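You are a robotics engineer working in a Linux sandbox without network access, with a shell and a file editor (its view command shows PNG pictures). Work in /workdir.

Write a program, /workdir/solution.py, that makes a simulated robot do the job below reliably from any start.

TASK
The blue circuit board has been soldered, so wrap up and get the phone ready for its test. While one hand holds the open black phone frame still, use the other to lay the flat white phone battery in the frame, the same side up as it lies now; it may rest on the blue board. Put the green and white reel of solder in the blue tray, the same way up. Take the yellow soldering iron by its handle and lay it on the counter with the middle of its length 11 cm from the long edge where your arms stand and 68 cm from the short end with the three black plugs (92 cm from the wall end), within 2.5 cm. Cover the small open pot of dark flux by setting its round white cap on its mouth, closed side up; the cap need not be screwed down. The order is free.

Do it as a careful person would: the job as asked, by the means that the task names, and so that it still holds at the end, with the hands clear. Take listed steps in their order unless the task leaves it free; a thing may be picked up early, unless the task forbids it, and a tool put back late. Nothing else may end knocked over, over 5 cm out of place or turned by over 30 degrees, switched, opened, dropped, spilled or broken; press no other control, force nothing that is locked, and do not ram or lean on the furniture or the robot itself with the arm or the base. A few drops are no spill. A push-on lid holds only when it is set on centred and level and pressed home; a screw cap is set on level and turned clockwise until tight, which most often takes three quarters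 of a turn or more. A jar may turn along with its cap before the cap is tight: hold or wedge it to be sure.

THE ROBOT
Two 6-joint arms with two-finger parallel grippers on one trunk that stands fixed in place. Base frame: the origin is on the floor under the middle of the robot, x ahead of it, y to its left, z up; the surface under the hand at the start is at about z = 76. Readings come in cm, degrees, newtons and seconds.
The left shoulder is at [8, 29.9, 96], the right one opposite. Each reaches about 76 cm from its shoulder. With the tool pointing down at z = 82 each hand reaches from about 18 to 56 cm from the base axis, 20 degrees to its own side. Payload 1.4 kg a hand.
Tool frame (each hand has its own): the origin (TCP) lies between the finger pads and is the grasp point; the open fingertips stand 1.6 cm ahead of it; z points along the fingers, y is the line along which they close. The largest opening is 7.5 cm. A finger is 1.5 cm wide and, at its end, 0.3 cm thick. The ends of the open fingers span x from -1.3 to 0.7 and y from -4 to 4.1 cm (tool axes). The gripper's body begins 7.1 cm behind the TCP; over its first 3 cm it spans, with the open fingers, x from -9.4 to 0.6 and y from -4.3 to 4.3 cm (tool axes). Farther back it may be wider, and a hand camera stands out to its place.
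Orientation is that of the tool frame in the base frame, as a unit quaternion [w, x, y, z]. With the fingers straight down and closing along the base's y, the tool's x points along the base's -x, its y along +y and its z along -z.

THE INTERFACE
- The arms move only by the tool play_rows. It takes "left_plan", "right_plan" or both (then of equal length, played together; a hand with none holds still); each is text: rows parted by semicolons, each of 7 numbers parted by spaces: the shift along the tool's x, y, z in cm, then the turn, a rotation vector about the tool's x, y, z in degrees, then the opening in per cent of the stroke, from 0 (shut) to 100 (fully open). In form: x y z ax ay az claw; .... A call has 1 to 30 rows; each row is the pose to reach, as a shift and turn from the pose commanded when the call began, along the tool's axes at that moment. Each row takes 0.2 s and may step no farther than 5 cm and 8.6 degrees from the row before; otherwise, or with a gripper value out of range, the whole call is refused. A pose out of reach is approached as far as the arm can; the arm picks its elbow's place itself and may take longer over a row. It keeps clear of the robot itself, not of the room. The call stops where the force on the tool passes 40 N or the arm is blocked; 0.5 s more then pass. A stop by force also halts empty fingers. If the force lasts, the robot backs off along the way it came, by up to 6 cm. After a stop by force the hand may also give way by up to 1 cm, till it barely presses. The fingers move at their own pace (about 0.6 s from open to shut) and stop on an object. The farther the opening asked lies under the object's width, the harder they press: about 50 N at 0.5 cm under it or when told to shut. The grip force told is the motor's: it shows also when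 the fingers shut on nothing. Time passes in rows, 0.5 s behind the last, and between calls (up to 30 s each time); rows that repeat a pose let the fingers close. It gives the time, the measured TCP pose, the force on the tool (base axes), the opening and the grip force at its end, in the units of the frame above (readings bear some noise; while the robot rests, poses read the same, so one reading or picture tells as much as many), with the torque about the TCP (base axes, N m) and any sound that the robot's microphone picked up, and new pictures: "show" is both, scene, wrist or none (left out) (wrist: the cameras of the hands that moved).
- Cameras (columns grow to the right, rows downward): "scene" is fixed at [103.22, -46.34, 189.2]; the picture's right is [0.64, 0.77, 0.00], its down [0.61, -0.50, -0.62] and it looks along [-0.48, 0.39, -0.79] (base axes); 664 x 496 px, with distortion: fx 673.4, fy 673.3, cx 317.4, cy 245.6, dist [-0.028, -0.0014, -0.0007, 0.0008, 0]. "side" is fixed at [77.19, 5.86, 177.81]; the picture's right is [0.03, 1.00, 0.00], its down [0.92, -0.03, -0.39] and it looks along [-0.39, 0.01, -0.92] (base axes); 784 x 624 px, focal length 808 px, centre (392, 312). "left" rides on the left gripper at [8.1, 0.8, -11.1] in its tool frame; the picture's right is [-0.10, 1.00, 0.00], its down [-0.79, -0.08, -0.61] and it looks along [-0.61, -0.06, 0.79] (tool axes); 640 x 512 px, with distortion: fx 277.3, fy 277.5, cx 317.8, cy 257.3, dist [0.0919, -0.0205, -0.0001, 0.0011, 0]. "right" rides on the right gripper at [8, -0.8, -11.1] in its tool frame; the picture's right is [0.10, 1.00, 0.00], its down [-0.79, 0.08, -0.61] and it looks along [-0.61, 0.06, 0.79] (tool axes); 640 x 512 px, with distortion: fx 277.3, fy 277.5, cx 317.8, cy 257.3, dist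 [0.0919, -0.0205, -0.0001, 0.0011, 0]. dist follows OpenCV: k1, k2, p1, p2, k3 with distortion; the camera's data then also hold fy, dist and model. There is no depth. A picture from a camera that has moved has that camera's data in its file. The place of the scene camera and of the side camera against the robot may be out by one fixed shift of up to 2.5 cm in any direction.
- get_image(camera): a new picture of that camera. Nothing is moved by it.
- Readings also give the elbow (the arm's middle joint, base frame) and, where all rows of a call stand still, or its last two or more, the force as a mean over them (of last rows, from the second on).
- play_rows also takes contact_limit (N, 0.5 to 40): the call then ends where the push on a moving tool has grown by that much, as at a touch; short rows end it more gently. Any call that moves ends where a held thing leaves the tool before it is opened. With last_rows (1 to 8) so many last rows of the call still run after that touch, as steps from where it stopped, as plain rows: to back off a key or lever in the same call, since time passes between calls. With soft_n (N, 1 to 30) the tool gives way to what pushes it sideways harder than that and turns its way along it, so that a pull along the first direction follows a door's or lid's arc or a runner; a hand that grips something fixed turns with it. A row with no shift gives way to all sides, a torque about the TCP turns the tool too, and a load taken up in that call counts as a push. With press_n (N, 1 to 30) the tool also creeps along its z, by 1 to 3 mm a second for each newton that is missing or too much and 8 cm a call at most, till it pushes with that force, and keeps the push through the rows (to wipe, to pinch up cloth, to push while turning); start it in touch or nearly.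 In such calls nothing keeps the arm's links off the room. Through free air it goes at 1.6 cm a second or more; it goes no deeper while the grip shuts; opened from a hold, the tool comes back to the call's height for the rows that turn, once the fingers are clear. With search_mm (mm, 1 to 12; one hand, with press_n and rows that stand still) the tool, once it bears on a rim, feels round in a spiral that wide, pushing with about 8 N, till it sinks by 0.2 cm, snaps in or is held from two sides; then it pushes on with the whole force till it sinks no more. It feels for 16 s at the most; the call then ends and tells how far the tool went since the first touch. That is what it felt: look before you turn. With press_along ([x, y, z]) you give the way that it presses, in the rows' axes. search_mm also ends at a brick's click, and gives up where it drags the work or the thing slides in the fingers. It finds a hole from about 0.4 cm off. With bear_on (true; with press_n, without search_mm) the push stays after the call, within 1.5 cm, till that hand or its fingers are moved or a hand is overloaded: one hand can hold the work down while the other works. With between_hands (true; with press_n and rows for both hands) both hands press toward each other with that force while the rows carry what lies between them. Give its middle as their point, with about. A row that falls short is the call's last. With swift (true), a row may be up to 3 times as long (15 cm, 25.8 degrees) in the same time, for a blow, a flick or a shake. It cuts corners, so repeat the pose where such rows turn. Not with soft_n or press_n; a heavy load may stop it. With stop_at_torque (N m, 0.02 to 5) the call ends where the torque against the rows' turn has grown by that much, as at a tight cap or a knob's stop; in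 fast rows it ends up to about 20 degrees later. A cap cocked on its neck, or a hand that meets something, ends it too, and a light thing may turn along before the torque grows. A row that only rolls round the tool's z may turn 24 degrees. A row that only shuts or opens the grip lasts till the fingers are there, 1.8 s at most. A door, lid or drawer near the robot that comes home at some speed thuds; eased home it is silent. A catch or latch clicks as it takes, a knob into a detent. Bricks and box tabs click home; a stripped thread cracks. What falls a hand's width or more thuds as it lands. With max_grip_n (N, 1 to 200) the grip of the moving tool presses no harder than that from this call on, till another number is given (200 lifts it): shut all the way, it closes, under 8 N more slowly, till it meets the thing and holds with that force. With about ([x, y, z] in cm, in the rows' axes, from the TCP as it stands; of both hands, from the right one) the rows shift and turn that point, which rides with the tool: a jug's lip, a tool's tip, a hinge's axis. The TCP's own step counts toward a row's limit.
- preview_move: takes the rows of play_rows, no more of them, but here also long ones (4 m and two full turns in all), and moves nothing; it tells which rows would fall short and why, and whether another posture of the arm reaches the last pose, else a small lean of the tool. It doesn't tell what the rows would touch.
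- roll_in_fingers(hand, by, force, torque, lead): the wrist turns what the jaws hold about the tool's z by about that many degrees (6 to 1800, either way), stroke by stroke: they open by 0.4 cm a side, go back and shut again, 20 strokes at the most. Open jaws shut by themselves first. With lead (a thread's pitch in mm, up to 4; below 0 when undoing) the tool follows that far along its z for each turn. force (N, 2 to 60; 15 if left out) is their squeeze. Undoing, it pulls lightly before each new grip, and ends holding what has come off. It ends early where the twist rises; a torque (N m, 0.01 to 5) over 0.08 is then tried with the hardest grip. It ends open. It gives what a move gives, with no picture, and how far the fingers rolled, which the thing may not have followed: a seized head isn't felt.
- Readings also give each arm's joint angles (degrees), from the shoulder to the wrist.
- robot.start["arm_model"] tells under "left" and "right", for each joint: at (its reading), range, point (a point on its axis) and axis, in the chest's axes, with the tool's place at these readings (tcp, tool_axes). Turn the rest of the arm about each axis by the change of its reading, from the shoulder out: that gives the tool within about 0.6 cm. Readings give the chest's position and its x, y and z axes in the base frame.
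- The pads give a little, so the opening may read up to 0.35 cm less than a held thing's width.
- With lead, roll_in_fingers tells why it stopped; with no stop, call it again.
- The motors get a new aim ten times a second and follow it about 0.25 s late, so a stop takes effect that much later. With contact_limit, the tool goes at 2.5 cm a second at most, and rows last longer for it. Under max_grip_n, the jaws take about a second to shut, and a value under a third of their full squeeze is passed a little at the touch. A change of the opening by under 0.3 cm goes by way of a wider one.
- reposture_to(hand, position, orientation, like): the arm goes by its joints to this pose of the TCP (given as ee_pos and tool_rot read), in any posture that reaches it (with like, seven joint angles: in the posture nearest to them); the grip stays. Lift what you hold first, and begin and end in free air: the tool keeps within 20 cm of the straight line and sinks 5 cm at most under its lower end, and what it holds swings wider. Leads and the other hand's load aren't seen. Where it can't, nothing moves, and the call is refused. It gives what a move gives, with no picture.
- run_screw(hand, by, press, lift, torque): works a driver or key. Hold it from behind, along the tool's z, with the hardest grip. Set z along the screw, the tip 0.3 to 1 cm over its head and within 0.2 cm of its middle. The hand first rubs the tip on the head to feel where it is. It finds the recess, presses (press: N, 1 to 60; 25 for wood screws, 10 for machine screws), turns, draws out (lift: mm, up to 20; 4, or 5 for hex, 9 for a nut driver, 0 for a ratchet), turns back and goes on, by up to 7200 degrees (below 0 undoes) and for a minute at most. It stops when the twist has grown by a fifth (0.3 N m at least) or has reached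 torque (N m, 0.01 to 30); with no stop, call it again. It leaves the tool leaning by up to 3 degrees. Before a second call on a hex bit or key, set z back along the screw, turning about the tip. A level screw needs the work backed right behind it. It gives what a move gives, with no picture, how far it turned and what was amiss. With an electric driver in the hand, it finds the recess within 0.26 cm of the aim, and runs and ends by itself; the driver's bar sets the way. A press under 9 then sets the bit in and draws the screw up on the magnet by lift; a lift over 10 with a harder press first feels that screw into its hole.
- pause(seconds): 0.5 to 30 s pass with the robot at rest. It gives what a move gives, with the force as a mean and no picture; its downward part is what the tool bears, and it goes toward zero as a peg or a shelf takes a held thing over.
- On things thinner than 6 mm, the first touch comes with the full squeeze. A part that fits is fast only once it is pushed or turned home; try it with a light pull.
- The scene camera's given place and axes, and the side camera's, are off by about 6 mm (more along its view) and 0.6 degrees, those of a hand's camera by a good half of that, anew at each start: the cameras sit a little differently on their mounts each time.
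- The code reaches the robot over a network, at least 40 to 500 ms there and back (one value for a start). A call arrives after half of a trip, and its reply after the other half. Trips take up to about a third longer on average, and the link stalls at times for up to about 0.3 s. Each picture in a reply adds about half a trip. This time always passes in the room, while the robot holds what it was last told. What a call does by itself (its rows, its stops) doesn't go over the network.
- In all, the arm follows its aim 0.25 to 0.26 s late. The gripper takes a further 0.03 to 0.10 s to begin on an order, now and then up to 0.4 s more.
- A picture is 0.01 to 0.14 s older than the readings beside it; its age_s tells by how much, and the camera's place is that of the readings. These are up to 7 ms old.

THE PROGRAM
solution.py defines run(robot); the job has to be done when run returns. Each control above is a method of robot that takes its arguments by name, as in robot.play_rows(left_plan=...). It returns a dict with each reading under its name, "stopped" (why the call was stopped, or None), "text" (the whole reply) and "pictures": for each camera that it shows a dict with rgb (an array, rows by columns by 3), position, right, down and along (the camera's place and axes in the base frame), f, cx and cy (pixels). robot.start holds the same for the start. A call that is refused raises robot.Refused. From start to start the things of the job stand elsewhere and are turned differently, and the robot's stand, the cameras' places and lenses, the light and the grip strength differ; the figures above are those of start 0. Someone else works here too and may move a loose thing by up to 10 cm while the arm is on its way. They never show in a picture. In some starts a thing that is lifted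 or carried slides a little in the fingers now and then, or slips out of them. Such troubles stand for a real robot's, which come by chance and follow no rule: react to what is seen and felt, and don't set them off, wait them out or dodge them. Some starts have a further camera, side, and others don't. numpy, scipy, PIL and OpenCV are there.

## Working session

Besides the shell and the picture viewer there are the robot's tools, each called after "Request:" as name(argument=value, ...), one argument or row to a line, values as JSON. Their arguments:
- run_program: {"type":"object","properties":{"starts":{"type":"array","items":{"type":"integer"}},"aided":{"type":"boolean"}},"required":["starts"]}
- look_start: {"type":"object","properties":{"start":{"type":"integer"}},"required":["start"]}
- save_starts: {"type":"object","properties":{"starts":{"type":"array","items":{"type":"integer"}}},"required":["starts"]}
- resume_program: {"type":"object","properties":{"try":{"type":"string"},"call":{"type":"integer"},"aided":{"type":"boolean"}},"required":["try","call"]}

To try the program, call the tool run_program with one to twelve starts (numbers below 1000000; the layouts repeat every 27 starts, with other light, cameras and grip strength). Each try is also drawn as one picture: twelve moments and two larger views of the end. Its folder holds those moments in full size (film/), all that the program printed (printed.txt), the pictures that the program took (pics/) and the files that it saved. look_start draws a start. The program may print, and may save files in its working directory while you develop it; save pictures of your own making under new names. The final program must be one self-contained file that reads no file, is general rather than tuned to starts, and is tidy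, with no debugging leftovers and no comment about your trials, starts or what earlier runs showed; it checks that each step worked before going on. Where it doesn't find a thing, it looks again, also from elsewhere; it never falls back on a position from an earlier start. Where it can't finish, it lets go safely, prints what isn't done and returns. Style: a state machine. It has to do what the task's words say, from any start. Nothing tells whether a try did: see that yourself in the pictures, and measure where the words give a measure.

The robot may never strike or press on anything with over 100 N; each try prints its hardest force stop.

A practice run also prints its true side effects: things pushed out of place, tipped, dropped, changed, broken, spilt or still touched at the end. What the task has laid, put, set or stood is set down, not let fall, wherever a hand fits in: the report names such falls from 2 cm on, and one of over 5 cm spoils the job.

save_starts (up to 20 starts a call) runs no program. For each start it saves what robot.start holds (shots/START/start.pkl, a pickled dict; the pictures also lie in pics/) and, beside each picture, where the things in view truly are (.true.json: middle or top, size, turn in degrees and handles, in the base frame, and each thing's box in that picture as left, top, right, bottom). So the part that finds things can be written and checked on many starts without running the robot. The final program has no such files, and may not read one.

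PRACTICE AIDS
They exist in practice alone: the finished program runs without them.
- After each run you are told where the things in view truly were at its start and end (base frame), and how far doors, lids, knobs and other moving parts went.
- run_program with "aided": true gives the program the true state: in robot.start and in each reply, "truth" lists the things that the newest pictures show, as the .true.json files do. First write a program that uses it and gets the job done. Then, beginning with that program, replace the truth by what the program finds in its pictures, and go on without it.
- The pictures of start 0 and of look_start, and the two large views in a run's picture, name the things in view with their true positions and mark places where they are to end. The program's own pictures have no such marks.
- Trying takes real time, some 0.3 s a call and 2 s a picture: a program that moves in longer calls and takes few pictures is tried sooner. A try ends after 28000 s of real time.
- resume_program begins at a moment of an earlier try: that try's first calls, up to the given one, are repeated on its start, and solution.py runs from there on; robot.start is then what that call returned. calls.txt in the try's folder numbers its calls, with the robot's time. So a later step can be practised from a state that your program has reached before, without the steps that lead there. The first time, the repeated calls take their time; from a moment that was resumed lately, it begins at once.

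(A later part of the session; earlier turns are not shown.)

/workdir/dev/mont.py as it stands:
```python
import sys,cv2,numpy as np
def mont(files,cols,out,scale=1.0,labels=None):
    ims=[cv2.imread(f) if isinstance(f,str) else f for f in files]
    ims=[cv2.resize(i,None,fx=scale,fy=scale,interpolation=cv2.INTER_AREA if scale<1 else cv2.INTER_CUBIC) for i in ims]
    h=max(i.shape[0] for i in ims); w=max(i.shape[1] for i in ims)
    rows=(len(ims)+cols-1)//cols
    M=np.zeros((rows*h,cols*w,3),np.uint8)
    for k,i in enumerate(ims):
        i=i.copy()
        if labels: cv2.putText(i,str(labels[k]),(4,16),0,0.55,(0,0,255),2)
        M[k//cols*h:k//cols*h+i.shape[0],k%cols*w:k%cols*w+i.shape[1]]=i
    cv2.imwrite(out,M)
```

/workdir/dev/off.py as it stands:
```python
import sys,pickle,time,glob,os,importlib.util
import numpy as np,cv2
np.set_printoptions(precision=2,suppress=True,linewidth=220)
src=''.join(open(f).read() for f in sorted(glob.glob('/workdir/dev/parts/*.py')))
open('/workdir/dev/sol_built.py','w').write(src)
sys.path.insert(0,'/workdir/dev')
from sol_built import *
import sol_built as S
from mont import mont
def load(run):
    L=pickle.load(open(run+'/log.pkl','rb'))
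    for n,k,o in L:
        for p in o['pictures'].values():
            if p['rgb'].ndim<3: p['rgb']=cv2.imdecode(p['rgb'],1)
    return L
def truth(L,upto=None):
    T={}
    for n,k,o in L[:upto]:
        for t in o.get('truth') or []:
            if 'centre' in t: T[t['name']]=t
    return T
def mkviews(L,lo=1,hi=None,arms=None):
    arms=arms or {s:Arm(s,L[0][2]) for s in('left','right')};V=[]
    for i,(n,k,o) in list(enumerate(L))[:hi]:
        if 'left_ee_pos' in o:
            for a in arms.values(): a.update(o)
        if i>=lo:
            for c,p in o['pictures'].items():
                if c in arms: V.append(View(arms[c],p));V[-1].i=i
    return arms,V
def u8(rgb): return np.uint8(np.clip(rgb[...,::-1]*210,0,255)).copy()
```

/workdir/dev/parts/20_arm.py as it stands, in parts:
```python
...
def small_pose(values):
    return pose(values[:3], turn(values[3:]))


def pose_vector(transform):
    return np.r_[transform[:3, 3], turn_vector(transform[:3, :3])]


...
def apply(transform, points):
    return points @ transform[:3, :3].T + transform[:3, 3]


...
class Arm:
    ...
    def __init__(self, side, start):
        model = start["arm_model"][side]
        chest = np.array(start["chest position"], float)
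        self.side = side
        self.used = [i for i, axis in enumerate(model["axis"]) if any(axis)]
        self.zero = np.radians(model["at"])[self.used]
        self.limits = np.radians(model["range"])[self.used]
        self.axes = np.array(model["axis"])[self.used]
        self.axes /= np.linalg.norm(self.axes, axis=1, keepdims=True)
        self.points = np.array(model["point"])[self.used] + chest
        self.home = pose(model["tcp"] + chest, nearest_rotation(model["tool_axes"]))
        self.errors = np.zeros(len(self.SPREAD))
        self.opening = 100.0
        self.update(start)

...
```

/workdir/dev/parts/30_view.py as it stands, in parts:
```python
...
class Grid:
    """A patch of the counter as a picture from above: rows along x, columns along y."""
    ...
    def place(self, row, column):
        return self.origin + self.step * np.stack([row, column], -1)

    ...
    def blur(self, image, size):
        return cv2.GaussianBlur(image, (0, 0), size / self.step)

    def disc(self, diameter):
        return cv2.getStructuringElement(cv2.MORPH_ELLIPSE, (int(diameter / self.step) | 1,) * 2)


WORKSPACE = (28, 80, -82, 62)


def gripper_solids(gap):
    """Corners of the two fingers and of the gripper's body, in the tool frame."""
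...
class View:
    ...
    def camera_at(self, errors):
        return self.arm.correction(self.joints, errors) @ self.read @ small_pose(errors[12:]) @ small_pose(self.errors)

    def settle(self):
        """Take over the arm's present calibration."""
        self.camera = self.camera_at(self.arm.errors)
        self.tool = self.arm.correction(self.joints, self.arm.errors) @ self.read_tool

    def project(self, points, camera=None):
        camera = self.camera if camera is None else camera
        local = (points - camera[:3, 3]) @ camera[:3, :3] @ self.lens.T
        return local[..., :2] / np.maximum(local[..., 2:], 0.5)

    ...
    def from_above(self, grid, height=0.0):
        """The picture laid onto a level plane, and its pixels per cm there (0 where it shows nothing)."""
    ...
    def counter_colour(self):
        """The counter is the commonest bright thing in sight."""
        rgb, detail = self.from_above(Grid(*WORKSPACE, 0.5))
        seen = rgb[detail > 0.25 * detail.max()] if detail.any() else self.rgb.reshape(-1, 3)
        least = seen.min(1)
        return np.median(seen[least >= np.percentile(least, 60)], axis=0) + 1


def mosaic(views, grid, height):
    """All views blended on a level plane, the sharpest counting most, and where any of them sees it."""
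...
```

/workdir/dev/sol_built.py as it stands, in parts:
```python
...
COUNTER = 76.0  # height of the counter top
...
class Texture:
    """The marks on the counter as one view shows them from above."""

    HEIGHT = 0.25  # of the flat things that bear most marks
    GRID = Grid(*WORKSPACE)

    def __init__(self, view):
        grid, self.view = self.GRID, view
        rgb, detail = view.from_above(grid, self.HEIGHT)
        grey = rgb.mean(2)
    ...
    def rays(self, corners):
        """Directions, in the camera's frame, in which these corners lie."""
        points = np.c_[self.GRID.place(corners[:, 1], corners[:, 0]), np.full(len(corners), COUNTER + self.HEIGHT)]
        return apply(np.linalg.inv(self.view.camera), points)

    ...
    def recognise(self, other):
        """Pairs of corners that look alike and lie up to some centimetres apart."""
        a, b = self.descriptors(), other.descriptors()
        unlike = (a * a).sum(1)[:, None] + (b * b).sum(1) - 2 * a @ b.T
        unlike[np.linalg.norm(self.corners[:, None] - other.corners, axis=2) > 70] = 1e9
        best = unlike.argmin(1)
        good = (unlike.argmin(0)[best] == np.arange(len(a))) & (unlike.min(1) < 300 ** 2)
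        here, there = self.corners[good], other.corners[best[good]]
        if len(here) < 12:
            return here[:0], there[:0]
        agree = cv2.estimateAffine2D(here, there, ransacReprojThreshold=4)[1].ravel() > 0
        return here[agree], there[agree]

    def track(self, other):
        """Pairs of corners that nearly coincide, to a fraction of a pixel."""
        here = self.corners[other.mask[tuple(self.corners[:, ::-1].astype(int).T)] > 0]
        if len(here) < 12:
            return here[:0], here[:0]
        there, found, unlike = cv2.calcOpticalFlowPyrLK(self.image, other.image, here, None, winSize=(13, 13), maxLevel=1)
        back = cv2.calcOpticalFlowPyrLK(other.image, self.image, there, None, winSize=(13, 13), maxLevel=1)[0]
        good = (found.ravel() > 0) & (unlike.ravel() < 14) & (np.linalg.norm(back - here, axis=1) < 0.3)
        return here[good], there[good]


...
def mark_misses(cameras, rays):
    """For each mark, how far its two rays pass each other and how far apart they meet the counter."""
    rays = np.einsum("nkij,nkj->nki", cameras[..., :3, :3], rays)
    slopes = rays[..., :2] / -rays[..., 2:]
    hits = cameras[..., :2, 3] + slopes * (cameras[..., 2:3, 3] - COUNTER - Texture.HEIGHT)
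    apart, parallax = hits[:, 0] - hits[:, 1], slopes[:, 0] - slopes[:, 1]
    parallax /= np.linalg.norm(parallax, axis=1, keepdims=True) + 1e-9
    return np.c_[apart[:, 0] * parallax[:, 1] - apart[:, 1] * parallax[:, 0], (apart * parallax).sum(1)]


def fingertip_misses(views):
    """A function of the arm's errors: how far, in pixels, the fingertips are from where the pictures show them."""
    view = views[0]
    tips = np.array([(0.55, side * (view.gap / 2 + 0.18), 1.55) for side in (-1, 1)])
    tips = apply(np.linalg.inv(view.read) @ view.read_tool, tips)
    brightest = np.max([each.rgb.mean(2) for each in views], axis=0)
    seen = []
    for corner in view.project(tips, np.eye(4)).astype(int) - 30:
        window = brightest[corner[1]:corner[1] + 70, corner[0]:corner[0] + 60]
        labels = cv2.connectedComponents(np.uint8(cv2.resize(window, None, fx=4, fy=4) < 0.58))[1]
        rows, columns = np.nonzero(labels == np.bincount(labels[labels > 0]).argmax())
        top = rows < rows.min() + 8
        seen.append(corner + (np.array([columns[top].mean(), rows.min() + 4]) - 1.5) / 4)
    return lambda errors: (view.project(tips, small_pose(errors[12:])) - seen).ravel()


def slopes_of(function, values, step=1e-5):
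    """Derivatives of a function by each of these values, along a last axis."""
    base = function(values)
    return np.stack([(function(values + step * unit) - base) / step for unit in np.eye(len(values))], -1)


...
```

View /workdir/view/a.png

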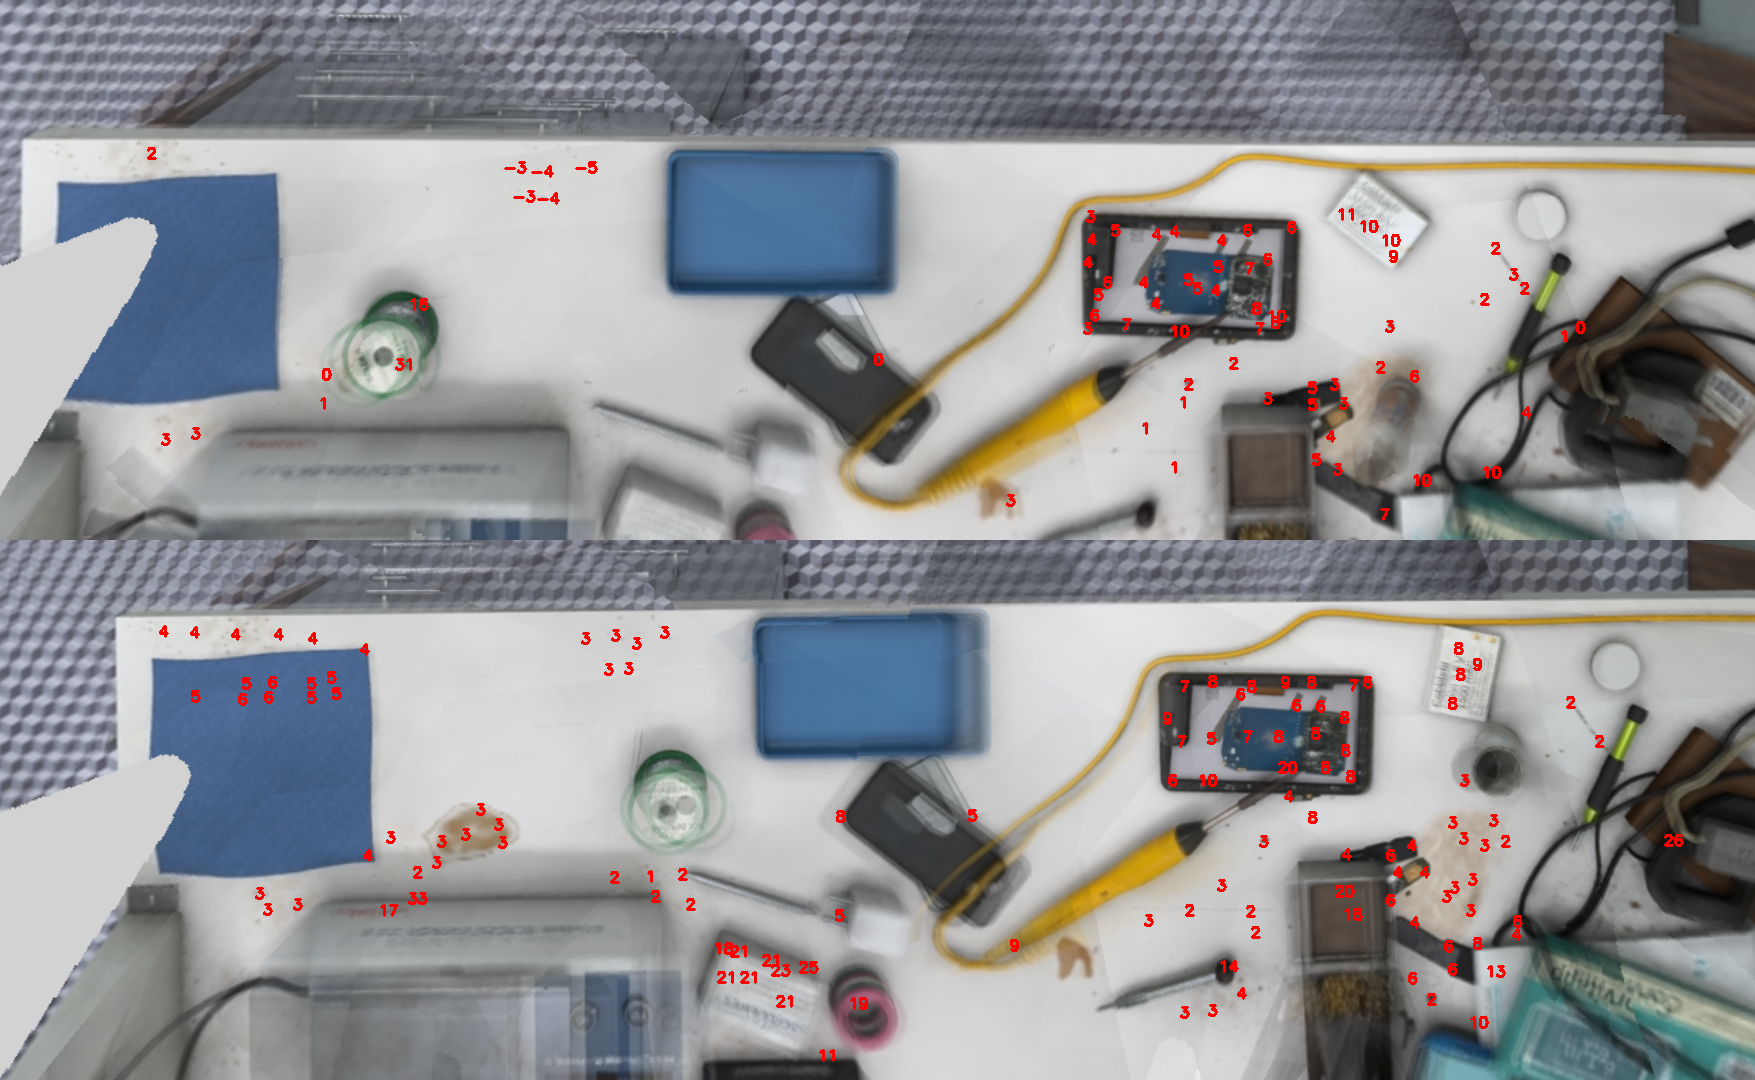

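```bash
cd /workdir; cat > dev/parts/40_calib.py <<'E'


# ---------------------------------------------------------------- self-calibration

def on_counter(rgb, seen, grid):
    """What is seen beyond the counter's near edge: all that lies behind a patch of bare counter."""
    bare = cv2.morphologyEx(np.uint8((rgb.mean(2) > 0.75) & seen), cv2.MORPH_OPEN, grid.disc(1.8))
    return seen & (np.maximum.accumulate(bare, axis=0) > 0)


class Texture:
    """The marks on the counter as one view shows them from above."""

    def __init__(self, view):
        self.view = view
        self.grid = grid = Grid(*view.arm.region)
        rgb, detail = view.from_above(grid)
        grey = np.maximum(rgb.mean(2), 0)
        seen = np.float32(on_counter(rgb, detail > 3, grid))
        shade = grid.blur(np.log(grey + 0.07), 0.09)
        marks = (shade - grid.blur(shade * seen, 0.6) / (grid.blur(seen, 0.6) + 1e-3)) * seen
        self.image = np.uint8(np.clip(128 + 50 * marks / (np.sqrt(grid.blur(marks ** 2, 0.6)) + 0.04), 0, 255))
        self.mask = cv2.erode(np.uint8(seen), np.ones((15, 15)))
        corners = cv2.goodFeaturesToTrack(self.image, 500, 0.015, 6, mask=self.mask, blockSize=7)
        self.corners = np.zeros((0, 2), np.float32) if corners is None else corners[:, 0]
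        self.pale = grid.blur(grey, 0.5) > 0.75
        self.looks = None

    def rays(self, corners):
        """Directions, in the camera's frame, in which these corners lie."""
        points = np.c_[self.grid.place(corners[:, 1], corners[:, 0]), np.full(len(corners), COUNTER)]
        return apply(np.linalg.inv(self.view.camera), points)

    @staticmethod
    def at(image, corners):
        return image[tuple(corners[:, ::-1].astype(int).T)]

    def descriptors(self):
        if self.looks is None:
            points = [cv2.KeyPoint(float(x), float(y), 4.5, 0) for x, y in self.corners]
            self.looks = cv2.SIFT_create().compute(self.image, points)[1]
        return self.looks

    def recognise(self, other):
        """Pairs of corners that look alike and lie up to some centimetres apart."""
        a, b = self.descriptors(), other.descriptors()
        unlike = (a * a).sum(1)[:, None] + (b * b).sum(1) - 2 * a @ b.T
        unlike[np.linalg.norm(self.corners[:, None] - other.corners, axis=2) > 70] = 1e9
        best = unlike.argmin(1)
        good = (unlike.argmin(0)[best] == np.arange(len(a))) & (unlike.min(1) < 300 ** 2)
        here, there = self.corners[good], other.corners[best[good]]
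        if len(here) < 10:
            return here[:0], there[:0]
        agree = cv2.estimateAffine2D(here, there, ransacReprojThreshold=4)[1].ravel() > 0
        return here[agree], there[agree]

    def track(self, other):
        """Pairs of corners that nearly coincide, to a fraction of a pixel."""
        here = self.corners[self.at(other.mask, self.corners) > 0]
        if len(here) == 0:
            return here, here
        window = dict(winSize=(13, 13), maxLevel=1)
        there, found, unlike = cv2.calcOpticalFlowPyrLK(self.image, other.image, here, None, **window)
        back = cv2.calcOpticalFlowPyrLK(other.image, self.image, there, None, **window)[0]
        patches = [np.array([cv2.getRectSubPix(texture.image, (11, 11), tuple(map(float, corner))).ravel()
                             for corner in corners], float) for texture, corners in ((self, here), (other, there))]
        a, b = (patch - patch.mean(1, keepdims=True) for patch in patches)
        alike = (a * b).sum(1) / np.sqrt((a * a).sum(1) * (b * b).sum(1) + 1)
        good = (found.ravel() > 0) & (alike > 0.8) & (np.linalg.norm(back - here, axis=1) < 0.4)
        return here[good], there[good]


def shared_marks(views, match):
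    """For each mark that two views show: their indices, their rays, and whether it seems part of the counter."""
    textures = [Texture(view) for view in views]
    found = [(np.zeros((0, 2), int), np.zeros((0, 2, 3)), np.zeros(0, bool))]
    for i, a in enumerate(textures):
        for j, b in enumerate(textures[:i]):
            here, there = match(a, b) if len(a.corners) and len(b.corners) else ((), ())
            if len(here) >= 8:
                found.append((np.tile((i, j), (len(here), 1)), np.stack([a.rays(here), b.rays(there)], 1), a.at(a.pale, here)))
    return [np.concatenate(part) for part in zip(*found)]


def mark_misses(cameras, rays):
    """For each mark, how far its two rays pass each other and how far apart they meet the counter."""
    rays = np.einsum("nkij,nkj->nki", cameras[..., :3, :3], rays)
    slopes = rays[..., :2] / -rays[..., 2:]
    hits = cameras[..., :2, 3] + slopes * (cameras[..., 2:3, 3] - COUNTER)
    apart, parallax = hits[:, 0] - hits[:, 1], slopes[:, 0] - slopes[:, 1]
    parallax /= np.linalg.norm(parallax, axis=1, keepdims=True) + 1e-9
    return np.c_[apart[:, 0] * parallax[:, 1] - apart[:, 1] * parallax[:, 0], (apart * parallax).sum(1)]


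def fingertip_misses(views):
    """A function of the arm's errors: how far, in pixels, the fingertips are from where the pictures show them."""
    view = views[0]
    tips = np.array([(0.55, side * (view.gap / 2 + 0.18), 1.55) for side in (-1, 1)])
    tips = apply(np.linalg.inv(view.read) @ view.read_tool, tips)
    brightest = np.max([each.rgb.mean(2) for each in views], axis=0)
    seen = []
    for corner in view.project(tips, np.eye(4)).astype(int) - 35:
        window = brightest[corner[1]:corner[1] + 80, corner[0]:corner[0] + 70]
        labels = cv2.connectedComponents(np.uint8(cv2.resize(window, None, fx=4, fy=4) < 0.58))[1]
        rows, columns = np.nonzero(labels == np.bincount(labels[labels > 0]).argmax())
        top = rows < rows.min() + 8
        seen.append(corner + (np.array([columns[top].mean(), rows.min() + 4]) - 1.5) / 4)
    return lambda errors: (view.project(tips, small_pose(errors[12:])) - seen).ravel()


def slopes_of(function, values, step=1e-5):
    """Derivatives of a function by each of these values, along a last axis."""
    base = function(values)
    return np.stack([(function(values + step * unit) - base) / step for unit in np.eye(len(values))], -1)


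def adjust(arm, views, tips, marks, tolerances):
    """Fit the arm's errors, and a little slack for each view, so that the marks agree between the views."""
    pairs, rays, pale = marks
    owners, own = [arm, *views], len(arm.errors)
    spread = np.concatenate([owner.SPREAD for owner in owners])
    motion = np.zeros((len(views), 6, len(spread)))
    motion[..., own:] = np.eye(6 * len(views)).reshape(len(views), 6, -1)
    for block, view in zip(motion, views):
        undo = np.linalg.inv(view.camera)
        block[:, :own] = slopes_of(lambda errors: pose_vector(undo @ view.camera_at(errors)), arm.errors)
    for tolerance in np.repeat(tolerances, 3):
        cameras = np.array([view.camera for view in views])[pairs]
        misses = mark_misses(cameras, rays)
        local = slopes_of(lambda v: mark_misses(cameras @ [small_pose(v[:6]), small_pose(v[6:])], rays), np.zeros(12))
        rows = local[..., :6] @ motion[pairs[:, 0]] + local[..., 6:] @ motion[pairs[:, 1]]
        trust = np.cumprod(1 / (1 + (misses / tolerance) ** 2), axis=1) * 0.5 / tolerance
        trust[:, 1] *= np.where(pale | (misses[:, 1] < 0), 1, 0.15)  # other marks may lie higher, but never lower
        rows = np.vstack([(rows * trust[..., None]).reshape(-1, len(spread)), np.diag(1 / spread),
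                          np.pad(slopes_of(tips, arm.errors), ((0, 0), (0, len(spread) - own))) / 0.4])
        errors = np.concatenate([owner.errors for owner in owners])
        errors -= np.linalg.solve(rows.T @ rows, rows.T @ np.r_[(misses * trust).ravel(), errors / spread, tips(arm.errors) / 0.4])
        for owner, values in zip(owners, np.split(errors, range(own, len(errors), 6))):
            owner.errors = values
        for view in views:
            view.settle()


def calibrate(arm, views):
    """Learn the arm's errors from pictures taken with open fingers. Tells whether the pictures then agree."""
    tips = fingertip_misses(views)
    for match, tolerances in ((Texture.recognise, (4, 1.5, 0.6, 0.3)), (Texture.track, (0.4, 0.2, 0.1)), (Texture.track, (0.1, 0.06))):
        marks = shared_marks(views, match)
        if len(marks[0]) < 50:
            return False
        adjust(arm, views, tips, marks, tolerances)
    misses = mark_misses(np.array([view.camera for view in views])[marks[0]], marks[1])
    arm.dbg = (len(misses), np.median(np.abs(misses[:, 0])), np.sum(np.abs(misses).max(1) < 0.08), np.bincount(marks[0].ravel()))
    return np.median(np.abs(misses[:, 0])) < 0.1


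def join(arm, views, other_views):
    """Shift one arm's foot so that its views meet the other arm's where both see the counter."""
    grid, reach = Grid(28, 76, -30, 30, 0.15), 28
    images = []
    for group in (other_views, views):
        rgb, seen = mosaic(group, grid, 0.5)
        inside = cv2.erode(np.float32(on_counter(rgb, seen, grid)), grid.disc(1.5))
        images.append((grid.blur(rgb, 0.15) - grid.blur(rgb, 0.8)) * inside[..., None])
    match = cv2.matchTemplate(images[0], images[1][reach:-reach, reach:-reach], cv2.TM_CCORR)
    arm.errors[6:8] += (np.array(np.unravel_index(match.argmax(), match.shape)) - reach) * grid.step
    for view in views:
        view.settle()
E
python3 - <<'E'
s=open('/workdir/dev/parts/20_arm.py').read()
s=s.replace("        self.side = side\n","        self.side = side\n        self.region = (28, 78, -25, 62) if side == \"left\" else (28, 78, -82, 25)  # of the counter that it can see\n")
open('/workdir/dev/parts/20_arm.py','w').write(s)
s=open('/workdir/dev/parts/30_view.py').read()
s=s.replace("WORKSPACE = (28, 80, -82, 62)\n\n\n","").replace("Grid(*WORKSPACE, 0.5)","Grid(*self.arm.region, 0.5)")
open('/workdir/dev/parts/30_view.py','w').write(s)
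E
cat > dev/t2.py <<'E'
from off import *
def calib(arms,V,verbose=False):
    G={s:[v for v in V if v.arm is a] for s,a in arms.items()}
    for s,a in arms.items():
        t=time.time();ok=calibrate(a,G[s]);E=np.array([v.errors for v in G[s]])
        if verbose: print('  ',s[0],ok,'%.1fs n %d med %.2fmm in %d'%(time.time()-t,a.dbg[0],a.dbg[1]*10,a.dbg[2]),np.degrees(a.errors[:6]),a.errors[6:9],np.degrees(a.errors[9:12]),a.errors[12:15],np.degrees(a.errors[15:]),a.dbg[3])
    e=arms['right'].errors[6:8].copy();join(arms['right'],G['right'],G['left'])
    if verbose: print('   join',arms['right'].errors[6:8]-e)
def cached(run,hi=None):
    L=load(run);arms,V=mkviews(L,hi=hi)
    E=pickle.load(open(run+'/err.pkl','rb'))
    for s,a in arms.items(): a.errors=E[s]
    for v,e in zip(V,E['views']): v.errors=e
    for v in V: v.settle()
    return L,arms,V
if __name__=='__main__':
  for run in sys.argv[1:]:
    L=load(run);arms,V=mkviews(L);print(run);calib(arms,V,True)
    pickle.dump({'views':[v.errors for v in V],**{s:a.errors for s,a in arms.items()}},open(run+'/err.pkl','wb'))
E
cat > dev/t5.py <<'E'
from t2 import *
ims=[]
for run in sys.argv[1:]:
    L,arms,VV=cached(run);T=truth(L)
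    g=Grid(35,72,-75,55);im=cv2.resize(u8(mosaic(VV,g,0.4)[0]),None,fx=1.35,fy=1.35)
    for a,col in zip(arms.values(),((0,0,255),(255,0,200))):
      V=[v for v in VV if v.arm is a]
      pairs,rays,pale=shared_marks(V,Texture.track);C=np.array([v.camera for v in V])[pairs]
      m=mark_misses(C,rays);r=np.einsum("nkij,nkj->nki",C[...,:3,:3],rays);sl=r[...,:2]/-r[...,2:];n=np.linalg.norm(sl[:,0]-sl[:,1],axis=1)
      h=m[:,1]/n;P=C[:,0,:2,3]+sl[:,0]*(C[:,0,2,3]-76-h)[:,None];k=(n>0.25)&(abs(m[:,0])<0.06)
      key=np.round(P/2.5).astype(int)
      for q in np.unique(key[k],axis=0):
        s=(key==q).all(1)&k
        if s.sum()>=2:
            c=np.median(P[s],0);cv2.putText(im,'%d'%round(np.median(h[s])*10),(int((c[1]+75)*13.5)-5,int((c[0]-35)*13.5)+5),0,0.5,col,2)
    ims.append(im)
mont(ims,1,'view/a.png',1)
E
python3 dev/t2.py runs/006_*; python3 dev/t5.py runs/006_start10 runs/006_start5
```

```text
runs/006_start0
   l True 3.1s n 1752 med 0.26mm in 546 [-0.    0.47 -0.45 -2.04  1.26  0.18] [0.02 0.01 0.26] [ 0.03 -0.48 -0.  ] [-0.02  0.    0.05] [-0.2  -0.03  0.04] [508 668 442 477 464 388 135 422]
   r True 3.3s n 1503 med 0.23mm in 689 [-0.01  0.68  0.09  0.2  -0.2   1.  ] [ 0.01 -0.    0.5 ] [ 0.1  -0.35 -0.  ] [ 0.   -0.18  0.18] [-0.06  0.15 -0.18] [414 302 123 423 352 585 436 371]
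   join [1.2 0. ]
runs/006_start1
   l True 3.1s n 2009 med 0.21mm in 861 [-0.01  0.09  0.38  0.5  -0.01  2.26] [0.02 0.01 0.12] [-0.22 -0.45  0.  ] [ 0.31 -0.19 -0.15] [-0.28  0.13 -0.22] [709 702 509 501 488 488 128 493]
   r True 3.7s n 1632 med 0.25mm in 469 [0.01 1.62 0.16 3.55 0.47 0.39] [0.01 0.01 0.48] [ 0.29 -0.87  0.  ] [ 0.48  0.06 -0.24] [-0.26  0.31 -0.22] [411 373 140 449 281 503 553 554]
   join [ 0.9 -0.3]
runs/006_start10
   l True 3.1s n 1843 med 0.28mm in 678 [-0.01  0.59  0.09 -1.58 -1.29  2.5 ] [0.01 0.01 0.61] [-0.05 -0.48  0.  ] [-0.13 -0.08  0.17] [-0.1   0.35  0.17] [507 607 473 488 399 526 230 456]
   r True 3.2s n 970 med 0.35mm in 272 [ 0.01  0.74 -0.03 -0.15  0.12  0.32] [0.01 0.   0.38] [ 0.11 -0.43  0.  ] [-0.18  0.52 -0.24] [-0.47  0.49 -0.04] [329 261 178 302 218 299 193 160]
   join [ 0.15 -0.9 ]
runs/006_start5
   l True 2.5s n 2226 med 0.18mm in 1131 [-0.01  0.53  0.41  1.82  0.58  0.14] [0.01 0.01 0.35] [-0.05 -0.53  0.  ] [-0.14 -0.03  0.18] [0.12 0.1  0.19] [712 850 579 582 558 595 145 431]
   r True 3.5s n 1553 med 0.25mm in 715 [-0.    0.91  0.19 -1.62 -1.4   1.75] [ 0.   -0.    0.46] [-0.04 -0.82 -0.  ] [ 0.06 -0.21 -0.23] [-0.24  0.27 -0.2 ] [394 347 171 423 350 595 461 365]
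   join [-1.2 -0.6]
runs/006_start7
   l True 3.4s n 2079 med 0.29mm in 837 [-0.    0.67 -0.15 -1.19  0.57 -0.02] [0.02 0.01 0.43] [-0.1 -0.5  0. ] [0.17 0.26 0.01] [-0.03  0.13 -0.18] [670 776 552 554 570 463 128 445]
   r True 3.6s n 1478 med 0.25mm in 726 [-0.    1.06  0.37  0.17  1.97 -1.51] [ 0.01 -0.    0.36] [ 0.16 -1.11 -0.  ] [-0.1  -0.13  0.01] [ 0.36  0.11 -0.15] [424 280 129 412 332 634 404 341]
   join [0.45 0.75]
runs/006_start8
   l True 3.0s n 1798 med 0.25mm in 623 [-0.01  0.51  0.04  0.02  2.34  1.39] [0.02 0.01 0.43] [-0.25 -0.24  0.  ] [-0.08  0.22 -0.58] [-0.03  0.03  0.  ] [433 656 462 461 409 598 200 377]
   r True 3.4s n 1133 med 0.31mm in 499 [ 0.02  1.67  0.11  2.05 -2.25 -0.06] [0.02 0.01 0.67] [-0.08 -0.93  0.  ] [-0.1  -0.05 -0.24] [-0.39  0.15 -0.24] [371 260 107 337 238 428 277 248]
   join [ 1.5  -0.15]
```

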